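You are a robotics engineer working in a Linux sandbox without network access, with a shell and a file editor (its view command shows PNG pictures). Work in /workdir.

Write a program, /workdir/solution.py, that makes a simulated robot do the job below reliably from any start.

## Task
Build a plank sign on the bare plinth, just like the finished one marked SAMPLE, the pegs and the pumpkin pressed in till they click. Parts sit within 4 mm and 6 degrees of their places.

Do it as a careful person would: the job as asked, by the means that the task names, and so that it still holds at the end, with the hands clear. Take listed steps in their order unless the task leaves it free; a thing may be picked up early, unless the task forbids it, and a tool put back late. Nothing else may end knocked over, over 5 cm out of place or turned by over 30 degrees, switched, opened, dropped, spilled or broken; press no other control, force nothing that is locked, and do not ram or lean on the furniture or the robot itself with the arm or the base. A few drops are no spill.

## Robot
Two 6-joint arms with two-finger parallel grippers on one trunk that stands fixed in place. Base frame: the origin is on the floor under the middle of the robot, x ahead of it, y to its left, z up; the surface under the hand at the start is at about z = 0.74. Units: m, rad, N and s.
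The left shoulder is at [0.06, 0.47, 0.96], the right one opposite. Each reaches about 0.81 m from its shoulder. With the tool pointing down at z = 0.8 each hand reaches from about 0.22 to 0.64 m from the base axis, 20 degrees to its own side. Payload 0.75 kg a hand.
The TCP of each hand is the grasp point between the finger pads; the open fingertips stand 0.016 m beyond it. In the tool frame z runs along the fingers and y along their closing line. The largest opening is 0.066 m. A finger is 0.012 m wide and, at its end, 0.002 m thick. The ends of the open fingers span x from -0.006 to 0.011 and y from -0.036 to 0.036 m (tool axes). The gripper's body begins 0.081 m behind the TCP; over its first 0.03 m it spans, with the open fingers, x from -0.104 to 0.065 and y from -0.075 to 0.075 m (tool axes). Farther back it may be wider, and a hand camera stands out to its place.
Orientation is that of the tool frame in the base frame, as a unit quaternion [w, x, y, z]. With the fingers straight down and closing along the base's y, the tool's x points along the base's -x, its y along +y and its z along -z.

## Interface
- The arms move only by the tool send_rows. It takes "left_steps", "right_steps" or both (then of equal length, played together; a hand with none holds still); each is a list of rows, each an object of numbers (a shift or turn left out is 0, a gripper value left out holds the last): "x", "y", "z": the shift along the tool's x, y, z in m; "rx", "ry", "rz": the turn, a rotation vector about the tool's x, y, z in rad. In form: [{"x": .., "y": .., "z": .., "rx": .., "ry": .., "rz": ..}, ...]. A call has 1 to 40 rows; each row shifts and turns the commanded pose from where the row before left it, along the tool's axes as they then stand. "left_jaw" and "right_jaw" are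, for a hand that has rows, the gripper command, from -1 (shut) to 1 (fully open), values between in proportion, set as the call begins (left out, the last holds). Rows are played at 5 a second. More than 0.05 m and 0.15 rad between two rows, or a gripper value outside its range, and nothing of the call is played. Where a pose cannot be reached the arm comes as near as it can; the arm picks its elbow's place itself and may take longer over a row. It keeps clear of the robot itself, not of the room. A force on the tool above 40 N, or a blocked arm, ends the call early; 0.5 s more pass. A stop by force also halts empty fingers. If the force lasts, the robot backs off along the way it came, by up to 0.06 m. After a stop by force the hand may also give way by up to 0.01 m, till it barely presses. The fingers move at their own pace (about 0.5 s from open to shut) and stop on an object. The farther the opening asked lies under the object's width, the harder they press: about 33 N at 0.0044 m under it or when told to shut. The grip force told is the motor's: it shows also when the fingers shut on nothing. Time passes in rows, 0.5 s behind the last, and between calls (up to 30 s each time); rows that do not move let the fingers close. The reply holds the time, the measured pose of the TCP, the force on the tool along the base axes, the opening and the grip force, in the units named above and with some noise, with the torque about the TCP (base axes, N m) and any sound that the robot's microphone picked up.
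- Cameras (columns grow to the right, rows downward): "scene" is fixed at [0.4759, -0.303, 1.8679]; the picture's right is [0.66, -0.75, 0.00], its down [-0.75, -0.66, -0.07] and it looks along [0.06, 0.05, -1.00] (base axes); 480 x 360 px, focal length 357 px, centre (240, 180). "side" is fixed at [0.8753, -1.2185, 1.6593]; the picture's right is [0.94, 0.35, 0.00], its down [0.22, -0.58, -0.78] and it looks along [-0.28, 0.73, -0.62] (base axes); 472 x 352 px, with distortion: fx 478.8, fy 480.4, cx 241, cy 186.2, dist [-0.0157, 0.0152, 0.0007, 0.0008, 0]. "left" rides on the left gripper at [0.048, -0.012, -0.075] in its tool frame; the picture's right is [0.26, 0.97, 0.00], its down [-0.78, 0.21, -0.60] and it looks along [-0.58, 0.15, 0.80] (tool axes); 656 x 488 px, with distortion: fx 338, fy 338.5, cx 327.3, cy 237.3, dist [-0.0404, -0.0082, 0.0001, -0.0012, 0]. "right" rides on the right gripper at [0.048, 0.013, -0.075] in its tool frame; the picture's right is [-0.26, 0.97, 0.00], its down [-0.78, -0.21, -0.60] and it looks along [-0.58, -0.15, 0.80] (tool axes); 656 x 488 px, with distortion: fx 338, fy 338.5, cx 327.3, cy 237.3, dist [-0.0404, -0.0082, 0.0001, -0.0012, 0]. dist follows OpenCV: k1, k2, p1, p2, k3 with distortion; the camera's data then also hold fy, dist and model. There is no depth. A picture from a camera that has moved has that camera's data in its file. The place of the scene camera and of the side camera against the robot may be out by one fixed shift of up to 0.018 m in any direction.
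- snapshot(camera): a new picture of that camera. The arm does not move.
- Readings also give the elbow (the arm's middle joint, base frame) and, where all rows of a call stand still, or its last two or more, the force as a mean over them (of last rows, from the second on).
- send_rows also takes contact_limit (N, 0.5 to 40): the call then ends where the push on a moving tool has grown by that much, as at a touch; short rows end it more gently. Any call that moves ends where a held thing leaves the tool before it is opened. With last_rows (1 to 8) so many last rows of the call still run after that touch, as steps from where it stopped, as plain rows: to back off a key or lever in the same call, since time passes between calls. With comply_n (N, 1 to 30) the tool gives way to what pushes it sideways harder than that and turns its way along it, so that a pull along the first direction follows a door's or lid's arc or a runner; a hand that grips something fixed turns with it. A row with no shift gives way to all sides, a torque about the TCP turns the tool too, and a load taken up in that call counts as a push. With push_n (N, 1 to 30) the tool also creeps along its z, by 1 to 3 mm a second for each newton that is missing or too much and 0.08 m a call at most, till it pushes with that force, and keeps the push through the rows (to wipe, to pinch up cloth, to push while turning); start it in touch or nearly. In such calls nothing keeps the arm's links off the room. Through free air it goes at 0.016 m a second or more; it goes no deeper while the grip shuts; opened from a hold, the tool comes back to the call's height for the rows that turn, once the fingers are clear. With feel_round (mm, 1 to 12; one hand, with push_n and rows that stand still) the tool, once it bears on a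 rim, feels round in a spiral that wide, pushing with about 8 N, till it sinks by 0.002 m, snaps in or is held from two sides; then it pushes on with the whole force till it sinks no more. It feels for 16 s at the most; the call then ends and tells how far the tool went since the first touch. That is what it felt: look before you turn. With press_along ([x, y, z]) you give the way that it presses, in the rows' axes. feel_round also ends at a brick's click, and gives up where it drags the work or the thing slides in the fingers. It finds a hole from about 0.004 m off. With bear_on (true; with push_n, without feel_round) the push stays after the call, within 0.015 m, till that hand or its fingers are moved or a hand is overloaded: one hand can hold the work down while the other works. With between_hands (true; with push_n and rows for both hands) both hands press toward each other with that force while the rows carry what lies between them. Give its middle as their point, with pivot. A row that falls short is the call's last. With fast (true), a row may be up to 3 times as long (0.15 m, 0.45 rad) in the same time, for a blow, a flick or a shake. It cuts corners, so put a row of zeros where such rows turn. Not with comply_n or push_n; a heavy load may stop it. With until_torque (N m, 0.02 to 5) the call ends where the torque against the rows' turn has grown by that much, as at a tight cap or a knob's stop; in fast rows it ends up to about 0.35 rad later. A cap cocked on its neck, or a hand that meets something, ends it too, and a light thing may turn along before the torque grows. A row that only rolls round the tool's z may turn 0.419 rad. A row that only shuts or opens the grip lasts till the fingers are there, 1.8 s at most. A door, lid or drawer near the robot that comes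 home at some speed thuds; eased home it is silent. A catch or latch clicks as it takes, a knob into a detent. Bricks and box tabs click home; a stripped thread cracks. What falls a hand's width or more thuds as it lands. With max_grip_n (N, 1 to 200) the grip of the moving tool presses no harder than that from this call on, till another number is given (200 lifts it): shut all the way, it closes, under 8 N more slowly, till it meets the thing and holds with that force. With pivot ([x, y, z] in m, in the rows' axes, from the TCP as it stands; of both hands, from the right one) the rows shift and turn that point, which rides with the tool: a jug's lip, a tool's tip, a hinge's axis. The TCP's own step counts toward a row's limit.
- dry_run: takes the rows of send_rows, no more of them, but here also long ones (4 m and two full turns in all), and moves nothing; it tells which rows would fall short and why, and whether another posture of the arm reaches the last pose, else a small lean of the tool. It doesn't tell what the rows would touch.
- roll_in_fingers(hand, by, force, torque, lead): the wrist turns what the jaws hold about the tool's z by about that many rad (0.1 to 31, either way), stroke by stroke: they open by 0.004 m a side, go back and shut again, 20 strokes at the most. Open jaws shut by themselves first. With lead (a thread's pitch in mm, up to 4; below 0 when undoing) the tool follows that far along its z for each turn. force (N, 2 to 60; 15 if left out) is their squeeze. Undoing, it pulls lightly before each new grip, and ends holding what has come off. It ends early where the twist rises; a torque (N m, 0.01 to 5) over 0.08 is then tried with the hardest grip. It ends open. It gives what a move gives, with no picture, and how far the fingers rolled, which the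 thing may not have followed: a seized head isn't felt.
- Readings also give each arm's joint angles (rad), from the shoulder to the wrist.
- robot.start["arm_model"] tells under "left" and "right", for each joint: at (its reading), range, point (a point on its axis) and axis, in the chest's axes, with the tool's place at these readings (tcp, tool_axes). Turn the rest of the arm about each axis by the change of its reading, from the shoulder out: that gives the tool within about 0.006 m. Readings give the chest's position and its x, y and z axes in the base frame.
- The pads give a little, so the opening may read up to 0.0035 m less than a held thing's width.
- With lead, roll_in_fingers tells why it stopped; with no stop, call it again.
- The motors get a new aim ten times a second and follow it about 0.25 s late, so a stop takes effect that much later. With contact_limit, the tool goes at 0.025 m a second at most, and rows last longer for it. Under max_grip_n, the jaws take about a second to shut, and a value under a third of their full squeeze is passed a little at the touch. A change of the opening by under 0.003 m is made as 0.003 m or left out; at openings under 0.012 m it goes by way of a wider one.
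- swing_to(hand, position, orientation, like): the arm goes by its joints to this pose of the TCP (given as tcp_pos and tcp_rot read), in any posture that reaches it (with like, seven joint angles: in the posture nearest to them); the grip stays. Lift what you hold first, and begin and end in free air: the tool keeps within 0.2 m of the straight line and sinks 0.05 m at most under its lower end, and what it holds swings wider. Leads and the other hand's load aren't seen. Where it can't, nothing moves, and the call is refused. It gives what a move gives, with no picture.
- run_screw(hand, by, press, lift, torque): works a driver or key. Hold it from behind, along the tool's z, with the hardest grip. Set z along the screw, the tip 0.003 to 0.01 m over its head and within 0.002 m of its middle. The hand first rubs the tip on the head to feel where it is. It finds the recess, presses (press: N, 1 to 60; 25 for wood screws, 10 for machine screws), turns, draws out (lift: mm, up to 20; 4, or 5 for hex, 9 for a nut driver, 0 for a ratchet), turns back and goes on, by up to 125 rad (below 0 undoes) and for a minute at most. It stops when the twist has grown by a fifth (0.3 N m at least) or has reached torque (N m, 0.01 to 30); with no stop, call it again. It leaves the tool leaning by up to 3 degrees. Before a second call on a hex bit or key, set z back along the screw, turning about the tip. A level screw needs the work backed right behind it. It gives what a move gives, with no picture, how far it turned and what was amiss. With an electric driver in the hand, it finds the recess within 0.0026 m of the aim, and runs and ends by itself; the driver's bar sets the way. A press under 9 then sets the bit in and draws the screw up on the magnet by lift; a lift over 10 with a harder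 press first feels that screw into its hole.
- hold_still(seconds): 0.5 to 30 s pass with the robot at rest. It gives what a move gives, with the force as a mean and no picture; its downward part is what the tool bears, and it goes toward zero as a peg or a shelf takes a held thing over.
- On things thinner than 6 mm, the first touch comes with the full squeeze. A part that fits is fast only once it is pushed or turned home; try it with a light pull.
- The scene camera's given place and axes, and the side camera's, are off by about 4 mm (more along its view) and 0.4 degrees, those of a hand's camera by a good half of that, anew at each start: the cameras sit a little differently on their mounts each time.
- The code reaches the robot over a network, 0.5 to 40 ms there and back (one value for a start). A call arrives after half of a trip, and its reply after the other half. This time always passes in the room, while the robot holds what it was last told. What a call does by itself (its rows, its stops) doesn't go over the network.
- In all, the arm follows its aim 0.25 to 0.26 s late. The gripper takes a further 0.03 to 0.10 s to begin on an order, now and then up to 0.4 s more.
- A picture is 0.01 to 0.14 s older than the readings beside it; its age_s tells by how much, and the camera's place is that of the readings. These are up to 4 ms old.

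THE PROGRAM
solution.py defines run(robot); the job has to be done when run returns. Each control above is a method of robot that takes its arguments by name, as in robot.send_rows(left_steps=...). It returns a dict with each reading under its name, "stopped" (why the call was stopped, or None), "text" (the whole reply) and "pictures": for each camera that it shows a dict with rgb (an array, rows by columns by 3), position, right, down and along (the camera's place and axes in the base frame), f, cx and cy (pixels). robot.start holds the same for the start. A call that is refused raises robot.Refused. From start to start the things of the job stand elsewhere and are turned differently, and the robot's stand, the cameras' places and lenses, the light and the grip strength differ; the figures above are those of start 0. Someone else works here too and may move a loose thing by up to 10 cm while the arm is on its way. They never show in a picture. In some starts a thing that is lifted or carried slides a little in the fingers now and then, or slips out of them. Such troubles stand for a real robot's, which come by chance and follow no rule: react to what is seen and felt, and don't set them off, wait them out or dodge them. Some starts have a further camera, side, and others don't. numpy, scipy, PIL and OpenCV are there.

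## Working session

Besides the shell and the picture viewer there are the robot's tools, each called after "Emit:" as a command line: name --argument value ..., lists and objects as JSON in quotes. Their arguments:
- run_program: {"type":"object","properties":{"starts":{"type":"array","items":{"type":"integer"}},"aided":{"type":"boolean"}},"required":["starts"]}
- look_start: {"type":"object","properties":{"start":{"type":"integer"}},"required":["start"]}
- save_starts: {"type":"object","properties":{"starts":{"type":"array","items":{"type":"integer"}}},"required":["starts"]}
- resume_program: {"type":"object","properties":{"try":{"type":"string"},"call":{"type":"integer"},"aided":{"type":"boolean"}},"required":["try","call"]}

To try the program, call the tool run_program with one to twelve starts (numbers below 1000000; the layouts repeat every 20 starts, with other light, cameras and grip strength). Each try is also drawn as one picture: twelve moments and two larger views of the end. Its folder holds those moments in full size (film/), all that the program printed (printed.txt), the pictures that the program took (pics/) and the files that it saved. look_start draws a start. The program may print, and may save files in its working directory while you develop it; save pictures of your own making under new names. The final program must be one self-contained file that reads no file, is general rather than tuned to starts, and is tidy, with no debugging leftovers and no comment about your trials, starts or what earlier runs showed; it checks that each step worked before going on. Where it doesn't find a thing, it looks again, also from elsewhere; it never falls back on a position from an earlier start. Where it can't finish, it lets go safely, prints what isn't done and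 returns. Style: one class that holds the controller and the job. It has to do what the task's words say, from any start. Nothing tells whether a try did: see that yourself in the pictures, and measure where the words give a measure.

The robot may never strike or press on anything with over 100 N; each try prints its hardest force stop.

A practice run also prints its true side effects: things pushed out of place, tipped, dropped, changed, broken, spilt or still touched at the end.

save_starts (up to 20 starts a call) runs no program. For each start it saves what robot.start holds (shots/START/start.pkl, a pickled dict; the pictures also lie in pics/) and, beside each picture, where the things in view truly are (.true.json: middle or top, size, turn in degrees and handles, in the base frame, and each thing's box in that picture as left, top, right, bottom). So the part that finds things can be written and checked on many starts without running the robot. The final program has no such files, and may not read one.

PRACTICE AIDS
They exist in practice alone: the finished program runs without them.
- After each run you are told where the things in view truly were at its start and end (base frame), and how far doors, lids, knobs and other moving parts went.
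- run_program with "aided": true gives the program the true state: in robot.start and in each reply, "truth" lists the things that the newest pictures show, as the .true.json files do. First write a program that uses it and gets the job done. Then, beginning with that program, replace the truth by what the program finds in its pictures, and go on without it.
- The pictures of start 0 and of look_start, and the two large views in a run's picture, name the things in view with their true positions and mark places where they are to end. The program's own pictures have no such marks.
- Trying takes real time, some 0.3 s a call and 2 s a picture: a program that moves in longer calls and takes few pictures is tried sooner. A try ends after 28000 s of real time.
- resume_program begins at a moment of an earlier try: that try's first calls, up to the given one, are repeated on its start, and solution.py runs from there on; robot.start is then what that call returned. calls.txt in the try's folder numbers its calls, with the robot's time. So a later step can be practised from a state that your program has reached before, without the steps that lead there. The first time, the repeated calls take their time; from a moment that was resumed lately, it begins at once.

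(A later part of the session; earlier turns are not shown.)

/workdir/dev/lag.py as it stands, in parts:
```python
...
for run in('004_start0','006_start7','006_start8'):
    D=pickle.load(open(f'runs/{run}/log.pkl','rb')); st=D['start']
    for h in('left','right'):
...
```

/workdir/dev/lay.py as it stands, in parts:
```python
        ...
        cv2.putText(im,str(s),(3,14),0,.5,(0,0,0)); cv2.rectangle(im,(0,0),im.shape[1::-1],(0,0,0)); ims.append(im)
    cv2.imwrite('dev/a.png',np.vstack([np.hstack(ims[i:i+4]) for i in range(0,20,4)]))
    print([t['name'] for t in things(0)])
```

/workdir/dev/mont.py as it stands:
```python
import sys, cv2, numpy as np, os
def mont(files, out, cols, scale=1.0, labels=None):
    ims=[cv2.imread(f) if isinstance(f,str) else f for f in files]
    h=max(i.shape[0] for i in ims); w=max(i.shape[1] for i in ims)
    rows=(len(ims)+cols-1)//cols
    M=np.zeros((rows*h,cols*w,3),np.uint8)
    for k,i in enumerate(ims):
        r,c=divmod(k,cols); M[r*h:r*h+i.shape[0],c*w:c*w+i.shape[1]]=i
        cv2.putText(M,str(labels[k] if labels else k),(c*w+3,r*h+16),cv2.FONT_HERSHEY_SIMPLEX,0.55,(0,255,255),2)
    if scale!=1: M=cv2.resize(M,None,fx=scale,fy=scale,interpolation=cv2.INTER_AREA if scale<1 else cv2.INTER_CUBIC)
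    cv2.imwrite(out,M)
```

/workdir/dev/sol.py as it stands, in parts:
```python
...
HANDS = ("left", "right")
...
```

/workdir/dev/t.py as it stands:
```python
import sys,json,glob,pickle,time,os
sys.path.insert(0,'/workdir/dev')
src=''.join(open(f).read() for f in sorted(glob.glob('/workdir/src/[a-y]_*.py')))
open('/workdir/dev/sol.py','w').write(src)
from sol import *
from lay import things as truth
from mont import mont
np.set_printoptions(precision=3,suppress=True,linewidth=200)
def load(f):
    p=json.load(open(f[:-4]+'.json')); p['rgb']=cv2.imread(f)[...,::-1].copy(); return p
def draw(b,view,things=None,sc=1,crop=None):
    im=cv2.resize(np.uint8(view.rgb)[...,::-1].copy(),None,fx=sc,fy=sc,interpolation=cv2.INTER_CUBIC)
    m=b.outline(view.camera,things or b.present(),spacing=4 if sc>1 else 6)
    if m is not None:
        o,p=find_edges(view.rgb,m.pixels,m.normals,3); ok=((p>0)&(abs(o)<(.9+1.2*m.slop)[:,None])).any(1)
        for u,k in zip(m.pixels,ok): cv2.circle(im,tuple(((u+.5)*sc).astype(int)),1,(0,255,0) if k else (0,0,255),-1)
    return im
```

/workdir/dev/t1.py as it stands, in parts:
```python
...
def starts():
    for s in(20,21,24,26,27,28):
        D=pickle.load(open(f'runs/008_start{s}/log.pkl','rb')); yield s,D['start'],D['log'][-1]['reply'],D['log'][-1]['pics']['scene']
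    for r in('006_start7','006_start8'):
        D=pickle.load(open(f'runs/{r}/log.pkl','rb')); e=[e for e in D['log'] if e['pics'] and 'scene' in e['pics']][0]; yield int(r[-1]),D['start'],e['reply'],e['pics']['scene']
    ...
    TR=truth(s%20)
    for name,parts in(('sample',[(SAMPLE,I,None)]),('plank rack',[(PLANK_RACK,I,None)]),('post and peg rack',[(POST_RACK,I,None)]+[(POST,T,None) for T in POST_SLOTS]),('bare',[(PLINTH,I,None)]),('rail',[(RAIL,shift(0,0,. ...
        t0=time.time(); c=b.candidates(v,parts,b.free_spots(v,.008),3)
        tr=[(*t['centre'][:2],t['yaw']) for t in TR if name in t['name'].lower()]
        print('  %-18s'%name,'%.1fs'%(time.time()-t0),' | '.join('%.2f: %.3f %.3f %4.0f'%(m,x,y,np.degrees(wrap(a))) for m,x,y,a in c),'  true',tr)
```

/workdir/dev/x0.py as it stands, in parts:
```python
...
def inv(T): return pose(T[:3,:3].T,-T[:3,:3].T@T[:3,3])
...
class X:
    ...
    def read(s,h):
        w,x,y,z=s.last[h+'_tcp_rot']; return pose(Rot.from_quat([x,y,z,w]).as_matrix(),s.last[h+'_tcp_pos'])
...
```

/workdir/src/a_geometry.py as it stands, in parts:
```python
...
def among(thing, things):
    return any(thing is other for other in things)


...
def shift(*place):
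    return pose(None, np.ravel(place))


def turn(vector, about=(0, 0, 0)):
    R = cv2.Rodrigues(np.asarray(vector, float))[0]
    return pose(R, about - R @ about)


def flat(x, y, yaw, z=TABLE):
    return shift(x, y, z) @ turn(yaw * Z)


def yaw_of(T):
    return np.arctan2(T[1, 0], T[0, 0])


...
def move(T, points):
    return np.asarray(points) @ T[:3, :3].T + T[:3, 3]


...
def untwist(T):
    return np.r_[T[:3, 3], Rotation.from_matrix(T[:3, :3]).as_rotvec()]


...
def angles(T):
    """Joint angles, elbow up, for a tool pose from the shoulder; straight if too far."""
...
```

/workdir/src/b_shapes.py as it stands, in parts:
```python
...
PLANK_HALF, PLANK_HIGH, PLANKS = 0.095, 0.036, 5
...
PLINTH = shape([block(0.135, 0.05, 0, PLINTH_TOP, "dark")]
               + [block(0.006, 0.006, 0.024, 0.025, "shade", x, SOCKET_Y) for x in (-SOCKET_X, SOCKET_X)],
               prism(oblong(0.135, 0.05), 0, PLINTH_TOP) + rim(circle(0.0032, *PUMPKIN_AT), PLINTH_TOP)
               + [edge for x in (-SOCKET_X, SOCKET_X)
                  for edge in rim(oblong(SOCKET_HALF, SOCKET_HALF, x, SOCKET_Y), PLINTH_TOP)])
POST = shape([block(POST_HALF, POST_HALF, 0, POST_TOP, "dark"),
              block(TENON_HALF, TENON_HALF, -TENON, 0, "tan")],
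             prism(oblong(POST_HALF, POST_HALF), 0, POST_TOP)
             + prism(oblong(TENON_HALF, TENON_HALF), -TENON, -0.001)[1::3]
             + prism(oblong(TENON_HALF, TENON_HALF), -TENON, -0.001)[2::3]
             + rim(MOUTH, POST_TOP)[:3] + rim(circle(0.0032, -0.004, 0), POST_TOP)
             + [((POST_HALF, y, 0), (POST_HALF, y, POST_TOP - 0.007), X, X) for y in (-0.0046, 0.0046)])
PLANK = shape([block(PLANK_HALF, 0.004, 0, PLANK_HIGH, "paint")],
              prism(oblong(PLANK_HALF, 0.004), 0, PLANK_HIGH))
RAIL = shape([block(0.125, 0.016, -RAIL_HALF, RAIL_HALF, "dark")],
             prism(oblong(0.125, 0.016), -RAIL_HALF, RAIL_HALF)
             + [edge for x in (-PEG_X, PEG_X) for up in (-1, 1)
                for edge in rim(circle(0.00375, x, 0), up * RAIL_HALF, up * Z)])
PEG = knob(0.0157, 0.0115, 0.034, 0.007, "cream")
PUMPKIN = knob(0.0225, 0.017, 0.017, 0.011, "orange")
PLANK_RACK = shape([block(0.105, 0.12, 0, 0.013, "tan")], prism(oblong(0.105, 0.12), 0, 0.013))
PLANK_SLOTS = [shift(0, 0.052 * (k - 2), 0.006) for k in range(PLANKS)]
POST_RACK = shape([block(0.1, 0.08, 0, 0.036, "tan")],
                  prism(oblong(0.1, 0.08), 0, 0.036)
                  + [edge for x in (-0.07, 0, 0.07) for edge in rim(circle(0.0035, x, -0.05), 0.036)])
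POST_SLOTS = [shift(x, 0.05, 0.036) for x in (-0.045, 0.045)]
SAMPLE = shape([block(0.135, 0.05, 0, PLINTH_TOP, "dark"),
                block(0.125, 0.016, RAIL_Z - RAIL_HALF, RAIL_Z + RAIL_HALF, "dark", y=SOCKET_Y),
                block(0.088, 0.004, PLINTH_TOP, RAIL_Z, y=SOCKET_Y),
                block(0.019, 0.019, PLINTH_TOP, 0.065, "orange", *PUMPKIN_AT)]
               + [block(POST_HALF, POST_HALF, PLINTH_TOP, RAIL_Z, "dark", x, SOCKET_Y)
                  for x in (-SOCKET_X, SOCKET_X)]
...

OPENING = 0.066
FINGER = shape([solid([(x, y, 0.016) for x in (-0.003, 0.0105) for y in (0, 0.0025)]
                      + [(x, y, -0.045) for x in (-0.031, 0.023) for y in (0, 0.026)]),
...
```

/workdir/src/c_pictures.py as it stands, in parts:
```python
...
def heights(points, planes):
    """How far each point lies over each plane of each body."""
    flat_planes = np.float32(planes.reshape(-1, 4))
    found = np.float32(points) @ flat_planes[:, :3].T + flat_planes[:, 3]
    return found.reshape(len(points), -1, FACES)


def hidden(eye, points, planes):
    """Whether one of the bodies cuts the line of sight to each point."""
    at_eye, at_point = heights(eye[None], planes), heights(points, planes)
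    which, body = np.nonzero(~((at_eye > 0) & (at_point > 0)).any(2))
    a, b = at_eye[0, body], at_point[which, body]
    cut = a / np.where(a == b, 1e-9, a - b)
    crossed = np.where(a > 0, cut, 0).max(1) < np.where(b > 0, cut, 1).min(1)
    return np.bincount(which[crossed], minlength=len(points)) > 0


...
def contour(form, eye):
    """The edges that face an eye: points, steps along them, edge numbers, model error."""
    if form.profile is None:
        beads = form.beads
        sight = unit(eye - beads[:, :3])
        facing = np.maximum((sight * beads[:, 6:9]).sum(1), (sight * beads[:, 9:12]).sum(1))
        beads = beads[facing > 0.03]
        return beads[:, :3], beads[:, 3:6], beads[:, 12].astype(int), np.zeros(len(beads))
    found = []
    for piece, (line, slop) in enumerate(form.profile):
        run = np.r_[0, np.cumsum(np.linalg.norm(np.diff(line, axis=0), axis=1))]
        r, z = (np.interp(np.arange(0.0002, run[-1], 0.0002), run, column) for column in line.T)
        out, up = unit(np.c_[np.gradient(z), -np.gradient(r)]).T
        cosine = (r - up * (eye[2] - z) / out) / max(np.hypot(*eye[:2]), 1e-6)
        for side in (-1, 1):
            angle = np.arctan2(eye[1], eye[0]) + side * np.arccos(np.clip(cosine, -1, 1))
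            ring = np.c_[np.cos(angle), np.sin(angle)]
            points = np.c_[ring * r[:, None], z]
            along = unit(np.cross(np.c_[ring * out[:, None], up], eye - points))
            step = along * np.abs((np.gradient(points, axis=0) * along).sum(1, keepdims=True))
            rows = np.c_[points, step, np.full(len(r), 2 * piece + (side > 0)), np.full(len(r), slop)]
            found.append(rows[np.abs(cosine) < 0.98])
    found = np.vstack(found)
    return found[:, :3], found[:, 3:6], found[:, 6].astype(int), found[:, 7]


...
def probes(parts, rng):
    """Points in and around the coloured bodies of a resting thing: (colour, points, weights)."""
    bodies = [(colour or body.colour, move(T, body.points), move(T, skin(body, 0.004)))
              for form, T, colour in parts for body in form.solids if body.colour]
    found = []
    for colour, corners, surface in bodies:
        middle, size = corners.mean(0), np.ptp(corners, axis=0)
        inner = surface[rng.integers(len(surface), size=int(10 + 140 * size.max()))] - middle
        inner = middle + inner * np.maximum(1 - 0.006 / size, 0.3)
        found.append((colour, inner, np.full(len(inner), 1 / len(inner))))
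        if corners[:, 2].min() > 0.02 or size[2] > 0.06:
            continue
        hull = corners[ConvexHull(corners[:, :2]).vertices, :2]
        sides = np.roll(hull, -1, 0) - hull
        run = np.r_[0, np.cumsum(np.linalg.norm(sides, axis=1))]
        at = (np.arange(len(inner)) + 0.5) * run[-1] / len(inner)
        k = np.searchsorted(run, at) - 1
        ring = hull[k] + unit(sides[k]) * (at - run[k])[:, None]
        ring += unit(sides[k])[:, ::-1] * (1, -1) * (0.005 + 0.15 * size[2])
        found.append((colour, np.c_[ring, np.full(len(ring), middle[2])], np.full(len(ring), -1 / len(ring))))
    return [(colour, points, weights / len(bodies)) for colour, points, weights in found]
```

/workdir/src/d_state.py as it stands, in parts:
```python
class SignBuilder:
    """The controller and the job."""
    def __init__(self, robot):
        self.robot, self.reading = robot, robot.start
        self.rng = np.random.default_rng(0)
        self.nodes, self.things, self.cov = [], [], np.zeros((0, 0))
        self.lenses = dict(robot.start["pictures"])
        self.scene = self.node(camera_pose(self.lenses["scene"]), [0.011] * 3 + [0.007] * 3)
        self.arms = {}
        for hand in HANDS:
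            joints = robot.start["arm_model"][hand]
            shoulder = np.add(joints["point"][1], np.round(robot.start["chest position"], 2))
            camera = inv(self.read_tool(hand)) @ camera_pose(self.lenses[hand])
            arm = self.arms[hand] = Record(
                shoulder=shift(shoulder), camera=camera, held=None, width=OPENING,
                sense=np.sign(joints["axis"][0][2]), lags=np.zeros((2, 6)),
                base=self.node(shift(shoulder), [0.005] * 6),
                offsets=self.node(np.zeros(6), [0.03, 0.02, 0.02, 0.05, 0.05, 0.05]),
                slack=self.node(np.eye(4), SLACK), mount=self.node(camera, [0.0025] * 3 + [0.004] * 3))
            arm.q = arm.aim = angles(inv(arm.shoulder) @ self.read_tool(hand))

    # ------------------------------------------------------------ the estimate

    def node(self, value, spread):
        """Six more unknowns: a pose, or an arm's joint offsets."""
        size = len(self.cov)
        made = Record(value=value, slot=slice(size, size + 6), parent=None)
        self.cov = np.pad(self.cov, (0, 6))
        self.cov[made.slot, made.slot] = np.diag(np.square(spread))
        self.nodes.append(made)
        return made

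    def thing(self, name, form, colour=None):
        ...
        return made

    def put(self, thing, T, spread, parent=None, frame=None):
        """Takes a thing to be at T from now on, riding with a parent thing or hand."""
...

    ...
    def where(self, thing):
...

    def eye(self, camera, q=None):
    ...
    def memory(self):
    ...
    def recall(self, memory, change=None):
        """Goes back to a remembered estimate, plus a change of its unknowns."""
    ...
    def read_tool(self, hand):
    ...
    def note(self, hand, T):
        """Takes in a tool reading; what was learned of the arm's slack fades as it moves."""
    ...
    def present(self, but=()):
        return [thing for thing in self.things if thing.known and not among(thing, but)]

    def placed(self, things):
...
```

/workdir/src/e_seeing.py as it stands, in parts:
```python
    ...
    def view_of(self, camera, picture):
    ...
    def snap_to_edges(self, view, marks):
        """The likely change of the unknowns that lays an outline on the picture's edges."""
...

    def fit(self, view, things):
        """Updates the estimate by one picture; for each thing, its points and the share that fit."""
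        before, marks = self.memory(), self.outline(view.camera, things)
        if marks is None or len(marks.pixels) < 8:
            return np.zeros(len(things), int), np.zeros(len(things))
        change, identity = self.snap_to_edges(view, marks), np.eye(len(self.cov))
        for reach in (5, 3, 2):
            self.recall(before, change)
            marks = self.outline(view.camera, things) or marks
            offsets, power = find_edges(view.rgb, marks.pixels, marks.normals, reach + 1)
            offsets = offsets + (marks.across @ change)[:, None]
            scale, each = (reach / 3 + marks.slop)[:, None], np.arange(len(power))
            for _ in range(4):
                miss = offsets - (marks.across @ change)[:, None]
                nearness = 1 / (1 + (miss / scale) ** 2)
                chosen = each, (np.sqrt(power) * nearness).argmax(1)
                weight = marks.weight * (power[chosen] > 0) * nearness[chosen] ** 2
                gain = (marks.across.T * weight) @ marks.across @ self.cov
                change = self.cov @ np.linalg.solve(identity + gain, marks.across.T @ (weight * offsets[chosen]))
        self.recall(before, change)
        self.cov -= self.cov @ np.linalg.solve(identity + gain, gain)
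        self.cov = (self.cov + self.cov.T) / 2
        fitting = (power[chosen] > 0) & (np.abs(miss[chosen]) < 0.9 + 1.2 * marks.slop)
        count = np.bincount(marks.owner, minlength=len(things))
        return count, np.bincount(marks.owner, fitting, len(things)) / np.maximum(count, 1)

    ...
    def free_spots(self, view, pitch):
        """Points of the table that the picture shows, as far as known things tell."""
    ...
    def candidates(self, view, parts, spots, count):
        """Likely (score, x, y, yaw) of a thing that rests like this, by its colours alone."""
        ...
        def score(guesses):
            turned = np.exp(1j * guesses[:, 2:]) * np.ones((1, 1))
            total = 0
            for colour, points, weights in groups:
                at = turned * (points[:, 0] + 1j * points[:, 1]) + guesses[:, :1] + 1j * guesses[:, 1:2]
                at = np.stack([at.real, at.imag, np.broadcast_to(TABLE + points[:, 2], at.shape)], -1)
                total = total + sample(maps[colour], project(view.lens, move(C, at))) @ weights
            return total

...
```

```bash
cd /workdir; python - <<'EOF'
s=open('src/c_pictures.py').read()
s=s.replace('''    found = []
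    for colour, corners, surface in bodies:
        middle, size = corners.mean(0), np.ptp(corners, axis=0)
''','''    found, whole = [], 1 + 0.35 * (len(bodies) - 1)
    for number, (colour, corners, surface) in enumerate(bodies):
        middle, size = corners.mean(0), np.ptp(corners, axis=0)
''')
s=s.replace('''        found.append((colour, inner, np.full(len(inner), 1 / len(inner))))
''','''        weights = np.full(len(inner), (0.35 if number else 1) / whole / len(inner))
        found.append((colour, inner, weights))
''')
s=s.replace('''np.full(len(ring), -1 / len(ring))))
    return [(colour, points, weights / len(bodies)) for colour, points, weights in found]''','''-weights))
    return found''')
s=s.replace('''for body in form.solids if body.colour]''','''for body in form.solids if colour or body.colour]''')
open('src/c_pictures.py','w').write(s)
s=open('src/b_shapes.py').read()
s=s.replace('''0, PLANK_HIGH, "paint")]''','''0, PLANK_HIGH)]''')
s=s.replace('''OPENING = 0.066
''','''

def rests(form):
    """The ways a thing can lie on the table, the usual one first."""
    if form.profile is not None:
        return [shift(0, 0, form.radius * 0.93) @ turn(-1.47 * Y), shift(0, 0, form.radius * 0.93) @ turn(-Y),
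                shift(0, 0, -form.tip)]
    ways = [0 * X]
    if form is POST:
        ways = [untwist(turn(np.pi / 2 * Y) @ turn(k * np.pi / 2 * Z))[3:] for k in range(4)]
    elif form is PLANK or form is RAIL:
        ways = [0 * X, np.pi / 2 * X]
    return [shift(0, 0, -move(turn(way), form.cloud)[:, 2].min()) @ turn(way) for way in ways]


OPENING = 0.066
''')
open('src/b_shapes.py','w').write(s)
s=open('src/e_seeing.py').read()
s=s.replace('''    def fit(self, view, things):''','''    def fit(self, view, things, search=True):''')
s=s.replace('''        change, identity = self.snap_to_edges(view, marks), np.eye(len(self.cov))
''','''        identity = np.eye(len(self.cov))
        change = self.snap_to_edges(view, marks) if search else np.zeros(len(identity))
''')
s=s.replace('''np.exp(1j * guesses[:, 2:]) * np.ones((1, 1))''','''np.exp(1j * guesses[:, 2:])''')
s+='''    def family(self, thing):
        return [thing] + [other for other in self.present() if other.parent is thing]

    def find(self, view, thing, spots=None):
        """Searches a picture for a thing that rests on the table, with all it carries."""
        family = self.family(thing)
        places = [np.eye(4)] + [other.value for other in family[1:]]
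        for member in family:
            member.known = False
        spots = self.free_spots(view, 0.008) if spots is None else spots
        options = []
        for rest in rests(thing.form):
            parts = [(member.form, rest @ T, member.colour) for member, T in zip(family, places)]
            options += [(mark, flat(x, y, yaw) @ rest) for mark, x, y, yaw in self.candidates(view, parts, spots, 5)]
        for member in family:
            member.known = True
        before, tried = self.memory(), []
        for mark, T in sorted(options, key=lambda option: -option[0])[:8]:
            if mark > 0.25:
                self.put(thing, T, (0.005, 0.005, 0.0002, 0.001, 0.001, 0.06))
                count, share = self.fit(view, family)
                tried.append((mark + count @ share / max(count.sum(), 25), self.where(thing)))
                self.recall(before)
        self.tried = tried
        mark, T = max(tried, key=lambda option: option[0], default=(0, None))
        if mark < 0.9:
            thing.known = False
            return False
        self.put(thing, T, (0.05, 0.05, 0.0002, 0.001, 0.001, 0.2))
        self.fit(view, family, search=False)
        return True

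'''
open('src/e_seeing.py','w').write(s)
s=open('src/d_state.py').read()
s=s.replace('''            arm.q = arm.aim = angles(inv(arm.shoulder) @ self.read_tool(hand))
''','''            arm.q = arm.aim = angles(inv(arm.shoulder) @ self.read_tool(hand))
        self.sample, self.plinth = self.thing("sample", SAMPLE), self.thing("plinth", PLINTH)
        self.post_rack, self.plank_rack = self.thing("post rack", POST_RACK), self.thing("plank rack", PLANK_RACK)
        self.rail, self.pumpkin = self.thing("rail", RAIL), self.thing("pumpkin", PUMPKIN)
        self.pegs = [self.thing("peg", PEG) for _ in range(2)]
        self.posts = [self.thing("post", POST) for _ in POST_SLOTS]
        self.planks = [self.thing("plank", PLANK) for _ in PLANK_SLOTS]
        for post, slot in zip(self.posts, POST_SLOTS):
            self.put(post, slot, (0.0005, 0.0005, 0.0001, 0.003, 0.003, 0.03), self.post_rack)
        for plank, slot in zip(self.planks, PLANK_SLOTS):
            self.put(plank, slot, (0.002, 0.0005, 0.0002, 0.01, 0.001, 0.004), self.plank_rack)
''')
s=s.replace('''        return [thing for thing in self.things if thing.known and not among(thing, but)]''','''        return [thing for thing in self.things
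                if thing.known and getattr(thing.parent, "known", True) and not among(thing, but)]''')
open('src/d_state.py','w').write(s)
s=open('src/e_seeing.py').read()
s=s.replace('''        return [thing] + [other for other in self.present() if other.parent is thing]''','''        return [thing] + [other for other in self.things if other.known and other.parent is thing]''')
s=s.replace('''        for member in family:
            member.known = False
        spots''','''        thing.known = False
        spots''').replace('''        for member in family:
            member.known = True
''','')
open('src/e_seeing.py','w').write(s)
EOF
cat > dev/t2.py <<'EOF'
from t1 import *
ims=[]
for s,st,rep,pic in starts():
    b=SignBuilder(Record(start=st)); b.reading=rep
    for h in HANDS: b.note(h,b.read_tool(h))
    v=b.view_of('scene',pic); print('start',s)
    TR=truth(s%20)
    for name,th in(('sample',b.sample),('post and',b.post_rack),('plank rack',b.plank_rack),('bare',b.plinth),('rail',b.rail)):
        t0=time.time(); ok=b.find(v,th); T=b.where(th)
        tr=[(*t['centre'][:2],t['yaw']) for t in TR if name in t['name'].lower()]
        print('  %-11s'%name,ok,'%.1fs'%(time.time()-t0),'%.3f %.3f %4.0f'%(*T[:2,3],np.degrees(yaw_of(T))),tr,' '.join('%.2f/%.0f'%(m,np.degrees(yaw_of(T))) for m,T in sorted(b.tried,key=lambda o:-o[0])[:4]))
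    ims.append(draw(b,v))
mont(ims[:6],'dev/a.png',3)
EOF
python dev/t2.py
```

```text
start 20
  sample      True 2.3s 0.816 0.098  -51 [] 1.51/-50 1.25/130 0.99/167 0.79/171
  post and    True 2.7s 0.504 -0.462  -93 [(0.496, -0.464, -92.0)] 1.30/-92 1.03/88 0.93/-117 0.90/64
  plank rack  True 1.0s 0.477 0.115 -116 [(0.445, 0.119, -116.0)] 1.58/-116 1.54/64 1.05/-26 0.89/156
  bare        True 0.9s 0.656 -0.251  167 [(0.633, -0.251, 167.0)] 1.53/167 1.29/-13 1.23/-13 0.94/167
  rail        True 1.1s 0.446 -0.214  102 [(0.423, -0.215, 103.0)] 1.76/103 1.75/-77 1.65/103 1.63/-77
start 21
  sample      True 2.1s 0.804 0.283 -107 [] 1.42/-107 1.16/73 1.08/178 0.96/-2
  post and    True 1.3s 0.371 -0.269  -81 [(0.378, -0.289, -82.0)] 1.33/-82 1.06/94 0.89/-92 0.86/-88
  plank rack  True 1.2s 0.470 0.266   92 [(0.475, 0.261, -88.0)] 1.57/92 1.56/-88 1.11/-178 0.98/-177
  bare        True 0.8s 0.579 -0.036   -1 [(0.584, -0.041, -1.0)] 1.59/-1 1.29/179 0.96/179 0.86/179
  rail        True 1.0s 0.359 0.009  108 [(0.364, 0.004, -72.0)] 1.76/108 1.75/-72 1.67/108 1.65/-72
start 24
  sample      True 2.1s 0.806 0.265  -73 [] 1.48/-73 1.22/107 0.97/104 0.92/81
  post and    True 1.3s 0.468 -0.406  -90 [] 1.29/-89 0.91/90 0.86/103 0.79/-79
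  plank rack  True 1.2s 0.534 0.231  103 [(0.527, 0.235, -76.0)] 1.48/104 1.47/-76 1.25/-76 1.02/-165
  bare        True 1.1s 0.583 -0.082  -77 [(0.567, -0.079, -76.0)] 1.55/-77 1.35/-77 1.34/103 0.94/103
  rail        True 1.6s 0.354 -0.128  132 [(0.339, -0.125, 132.0)] 1.78/132 1.76/-48 1.68/132 1.66/-49
start 26
  sample      True 2.0s 0.868 0.085  -62 [] 1.53/-62 1.32/118 0.99/60 0.98/97
  post and    True 1.4s 0.422 -0.418  -88 [(0.436, -0.407, -89.0)] 1.34/-89 0.98/90 0.92/91 0.87/59
  plank rack  True 0.9s 0.500 0.189   93 [(0.502, 0.213, -86.0)] 1.50/93 1.44/-87 0.99/2 0.95/-176
  bare        True 1.4s 0.581 -0.124   60 [(0.58, -0.11, 60.0)] 1.54/60 1.33/59 1.31/60 1.31/-120
  rail        True 1.6s 0.322 -0.068   56 [(0.32, -0.057, -123.0)] 1.76/56 1.76/56 1.74/-124 1.64/-124
start 27
  sample      True 1.7s 0.820 0.294  -48 [] 1.50/-48 1.22/132 1.22/-180 1.06/180
  post and    True 1.1s 0.370 -0.293  -68 [(0.368, -0.313, -68.0)] 1.36/-68 1.09/103 1.01/103 0.96/112
  plank rack  True 0.9s 0.455 0.315  -77 [(0.456, 0.31, -77.0)] 1.58/-77 1.56/103 0.96/14 0.92/-165
  bare        True 1.0s 0.472 0.100   -0 [(0.465, 0.094, 0.0)] 1.61/-0 1.33/-180 1.25/-180 1.23/-180
  rail        True 1.6s 0.309 -0.060  141 [(0.3, -0.066, 140.0)] 1.74/141 1.73/-39 1.66/-39 1.60/141
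start 28
  sample      True 2.1s 0.819 0.182  -78 [] 1.50/-78 1.24/102 1.11/113 0.75/87
  post and    True 1.3s 0.467 -0.354  -90 [(0.485, -0.35, -90.0)] 1.29/-90 1.00/89 1.00/84 0.95/-95
  plank rack  True 0.9s 0.469 0.275  -96 [(0.477, 0.277, -96.0)] 1.52/-96 1.48/84 1.02/-6 0.92/-7
  bare        True 0.8s 0.580 -0.015  -67 [(0.581, -0.012, -67.0)] 1.59/-67 1.28/113 1.26/113 0.65/70
  rail        True 0.8s 0.308 -0.061   71 [(0.31, -0.058, 72.0)] 1.78/72 1.78/-109 1.70/-109 1.65/71
start 7
  sample      True 1.5s 0.823 0.299  -48 [] 1.47/-48 1.22/133 0.99/178 0.92/0
  post and    True 1.1s 0.390 -0.302  -68 [(0.368, -0.313, -68.0)] 1.32/-68 0.89/-149 0.82/-78 0.80/101
  plank rack  True 0.6s 0.461 0.316  103 [(0.456, 0.31, -77.0)] 1.48/103 1.44/-77 1.02/-166 0.94/-166
  bare        True 0.6s 0.472 0.100    0 [(0.465, 0.094, 0.0)] 1.67/0 1.40/0 1.37/-180 1.28/-180
  rail        True 0.5s 0.309 -0.061  141 [(0.3, -0.066, 140.0)] 1.74/141 1.74/-39 1.57/-40 1.54/-39
start 8
  sample      True 1.7s 0.824 0.175  -78 [] 1.45/-78 1.22/102 0.99/111 0.77/87
  post and    True 1.1s 0.471 -0.359  -89 [(0.485, -0.35, -90.0)] 1.37/-90 1.00/90 0.93/87 0.90/-94
  plank rack  True 0.6s 0.472 0.270  -95 [(0.477, 0.277, -96.0)] 1.46/-95 1.39/85 0.99/-5 0.93/174
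  bare        True 0.6s 0.585 -0.021  -67 [(0.581, -0.012, -67.0)] 1.60/-67 1.33/-67 1.13/115 0.79/89
  rail        True 0.8s 0.314 -0.068 -108 [(0.31, -0.058, 72.0)] 1.73/-108 1.70/71 1.64/-109 1.63/71
```

```bash
cd /workdir; sed -i 's/if mark < 0.9:/if mark < 1.15:/' src/e_seeing.py; cat > dev/t3.py <<'EOF'
from t import *
run=sys.argv[1]; s=int(run.split('start')[1]); D=pickle.load(open(f'runs/{run}/log.pkl','rb'))
b=SignBuilder(Record(start=D['start'])); ims=[]; k=0; TR=truth(s%20); done=False
for e in D['log']:
    b.reading=e['reply']
    for h in HANDS: b.note(h,b.read_tool(h)); b.arms[h].width=e['reply'][h+'_width']
    for c,pic in (e['pics'] or {}).items():
        if c=='scene' and not done:
            v=b.view_of(c,pic); sv=v; done=True
            for th in(b.sample,b.post_rack,b.plank_rack,b.plinth,b.rail): b.find(v,th)
        elif c in HANDS and done:
            k+=1
            if k%int(sys.argv[2]): continue
            v=b.view_of(c,pic); t0=time.time(); G=b.present(); C0=b.eye(c)[0]; n,sh=b.fit(v,G); d=untwist(inv(C0)@b.eye(c)[0])
            print(e['n'],c[0],'%.1fs'%(time.time()-t0),'d %.1fmm %.1fdeg'%(np.linalg.norm(d[:3])*1e3,np.degrees(np.linalg.norm(d[3:]))),' '.join('%s:%d/%.2f'%(t.name[:2]+t.name[-1],a,x) for t,a,x in zip(G,n,sh) if a))
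            ims.append(draw(b,v))
for th,name in((b.plinth,'bare'),(b.rail,'rail'),(b.post_rack,'post and'),(b.plank_rack,'plank rack')):
    T=b.where(th); print(name,T[:3,3],round(np.degrees(yaw_of(T)),1),[(t['centre'],t['yaw']) for t in TR if name in t['name']])
for h in HANDS: print(h,b.arms[h].offsets.value,untwist(inv(b.arms[h].shoulder)@b.arms[h].base.value),untwist(inv(b.arms[h].camera)@b.arms[h].mount.value))
mont(ims[::max(1,len(ims)//6)][:6],'dev/a.png',3,.85)
pickle.dump((b.memory(),),open('dev/mem.pkl','wb')) if 0 else None
EOF
python dev/t3.py 006_start7 4
```

```text
11 r 0.0s d 0.0mm 0.0deg 
21 r 0.0s d 0.0mm 0.0deg 
29 r 0.0s d 0.0mm 0.0deg 
39 r 0.0s d 0.0mm 0.0deg 
48 r 0.0s d 0.0mm 0.0deg 
57 r 0.0s d 0.0mm 0.0deg 
67 r 0.0s d 0.0mm 0.0deg 
75 r 0.0s d 0.0mm 0.0deg 
85 r 0.0s d 0.0mm 0.0deg 
94 l 0.0s d 0.0mm 0.0deg 
104 l 0.0s d 0.0mm 0.0deg 
112 l 0.0s d 0.0mm 0.0deg 
122 l 0.0s d 0.0mm 0.0deg 
131 l 0.0s d 0.0mm 0.0deg 
140 l 0.0s d 0.0mm 0.0deg 
150 l 0.0s d 0.0mm 0.0deg 
158 l 0.0s d 0.0mm 0.0deg 
168 l 0.0s d 0.0mm 0.0deg 
178 l 0.0s d 0.0mm 0.0deg 
185 r 0.0s d 0.0mm 0.0deg 
bare [0.472 0.1   0.74 ] 0.1 [([0.465, 0.094, 0.753], 0.0)]
rail [ 0.309 -0.061  0.748] 140.5 [([0.3, -0.066, 0.748], 140.0)]
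post and [ 0.392 -0.301  0.74 ] -67.9 [([0.368, -0.313, 0.758], -68.0)]
plank rack [0.461 0.316 0.74 ] 102.9 [([0.456, 0.31, 0.746], -77.0)]
left [0. 0. 0. 0. 0. 0.] [0. 0. 0. 0. 0. 0.] [0. 0. 0. 0. 0. 0.]
right [0. 0. 0. 0. 0. 0.] [0. 0. 0. 0. 0. 0.] [0. 0. 0. 0. 0. 0.]
```

View /workdir/dev/a.png

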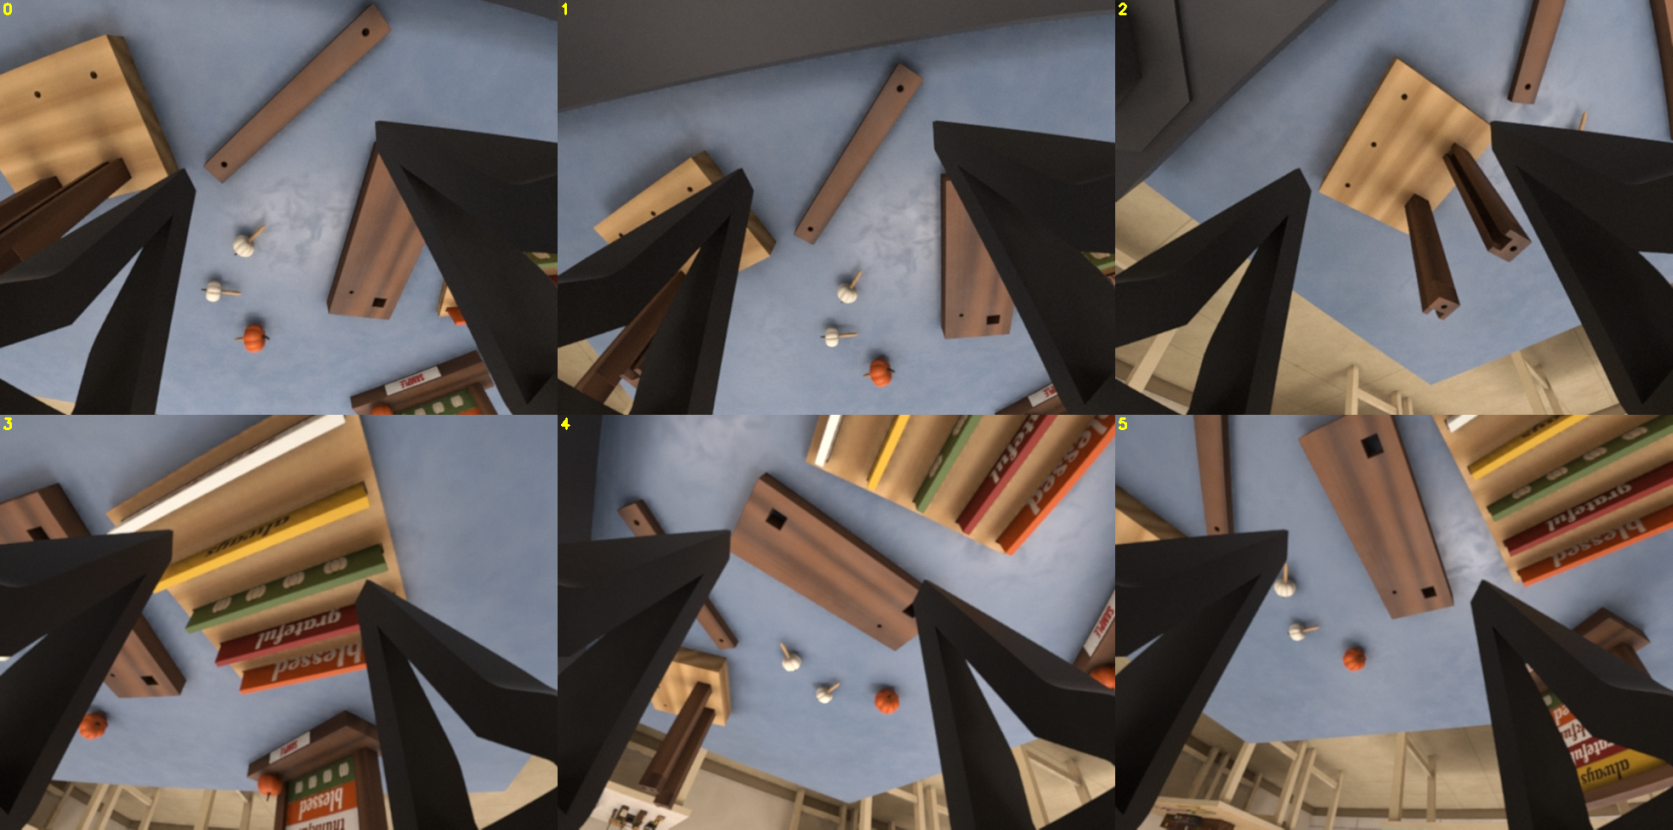

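```bash
cd /workdir; python - <<'EOF'
s=open('src/c_pictures.py').read()
s=s.replace('''    at_eye, at_point = heights(eye[None], planes), heights(points, planes)
''','''    planes = planes[(heights(eye[None], planes)[0] > 0).any(1)]
    at_eye, at_point = heights(eye[None], planes), heights(points, planes)
''')
open('src/c_pictures.py','w').write(s)
EOF
python dev/t3.py 006_start7 4
```

```text
11 r 0.3s d 6.1mm 3.0deg sae:48/0.52 plh:112/1.00 pok:103/0.58 ral:188/0.91 pot:13/0.08 pot:36/0.56
21 r 0.1s d 6.5mm 0.6deg sae:30/0.50 pok:165/0.44 ral:8/0.38 pot:187/0.43 pot:139/0.14
29 r 0.1s d 3.0mm 0.4deg plh:116/1.00 pok:68/0.53 plk:82/1.00 ral:125/0.92 plk:23/0.91 plk:47/0.96
39 r 0.1s d 1.9mm 0.2deg sae:2/1.00 plh:74/1.00 pok:23/0.43 ral:158/0.99
48 r 0.1s d 0.5mm 0.2deg sae:90/0.84 plh:129/0.98 pok:103/0.60 plk:22/1.00 ral:176/0.99 pot:73/0.14 pot:28/0.11 plk:14/0.71 plk:1/1.00
57 r 0.1s d 0.9mm 0.2deg pok:123/0.26 ral:31/0.45 pot:38/0.53 pot:108/0.18
67 r 0.1s d 0.9mm 0.2deg plh:35/0.20 pok:161/0.22 ral:77/0.26 pot:70/0.20 pot:114/0.25
75 r 0.1s d 0.5mm 0.1deg plh:84/0.99 plk:82/0.98 ral:178/1.00 plk:4/1.00 plk:24/1.00 plk:52/1.00 plk:50/0.94
85 r 0.1s d 1.7mm 0.2deg plh:4/0.50 pok:123/0.20 ral:88/0.58 pot:78/0.42 pot:118/0.08
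94 l 0.2s d 9.0mm 7.2deg sae:88/0.72 plh:82/0.95 plk:102/0.99 plk:61/0.98 plk:72/0.96 plk:106/0.98 plk:99/1.00 plk:100/1.00
104 l 0.2s d 9.6mm 0.7deg pok:103/0.29 ral:187/0.99 pot:76/0.25 pot:22/0.18
112 l 0.1s d 5.2mm 0.5deg sae:142/0.88 plh:173/0.99 plk:142/1.00 plk:35/0.94 plk:23/0.96 plk:1/1.00 plk:77/1.00
122 l 0.1s d 0.7mm 0.2deg sae:23/0.39 plh:164/1.00 pok:51/0.51 plk:63/0.97 ral:45/0.82 pot:83/0.22 pot:70/0.11 plk:79/0.99 plk:71/0.99 plk:55/0.98 plk:40/0.93 plk:26/0.96
131 l 0.1s d 0.7mm 0.1deg sae:36/0.94 plh:188/0.99 plk:75/0.76 ral:67/0.75 plk:67/1.00 plk:94/0.98 plk:107/0.99 plk:78/0.99 plk:47/0.98
140 l 0.1s d 0.9mm 0.0deg sae:126/0.64 plh:145/1.00 plk:188/0.98 plk:13/0.62 plk:36/0.94 plk:85/0.95 plk:98/0.94 plk:90/0.97
150 l 0.1s d 0.8mm 0.0deg sae:44/0.91 plh:198/0.99 pok:20/1.00 plk:44/1.00 ral:71/0.92 plk:77/0.99 plk:86/0.99 plk:96/0.99 plk:60/0.97 plk:11/1.00
158 l 0.1s d 1.5mm 0.1deg plh:169/1.00 pok:110/0.59 ral:177/0.99 pot:119/0.19 pot:71/0.06
168 l 0.1s d 0.5mm 0.1deg sae:42/0.98 plh:129/0.99 pok:22/0.09 plk:40/1.00 pot:43/0.30 plk:105/0.93 plk:117/0.97 plk:98/0.97 plk:83/0.98 plk:47/1.00
178 l 0.0s d 1.1mm 0.3deg plh:18/0.94 pok:44/0.41 pot:100/0.18 pot:61/0.31
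185 r 0.1s d 1.1mm 0.3deg plh:96/0.96 pok:96/0.62 plk:42/0.98 ral:104/0.98 pot:166/0.18 pot:55/0.22 plk:18/1.00
bare [0.456 0.098 0.74 ] -0.2 [([0.465, 0.094, 0.753], 0.0)]
rail [ 0.291 -0.063  0.748] 140.5 [([0.3, -0.066, 0.748], 140.0)]
post and [ 0.375 -0.304  0.74 ] -67.9 [([0.368, -0.313, 0.758], -68.0)]
plank rack [0.447 0.314 0.74 ] 102.6 [([0.456, 0.31, 0.746], -77.0)]
left [ 0.021 -0.003  0.003 -0.063  0.045 -0.046] [ 0.001  0.006  0.003 -0.004  0.004  0.001] [ 0.004 -0.002  0.003 -0.001 -0.002 -0.003]
right [ 0.003  0.011 -0.02   0.04   0.046  0.023] [ 0.003 -0.006 -0.001 -0.001 -0.006  0.   ] [-0.    -0.001  0.001  0.001  0.     0.001]
```

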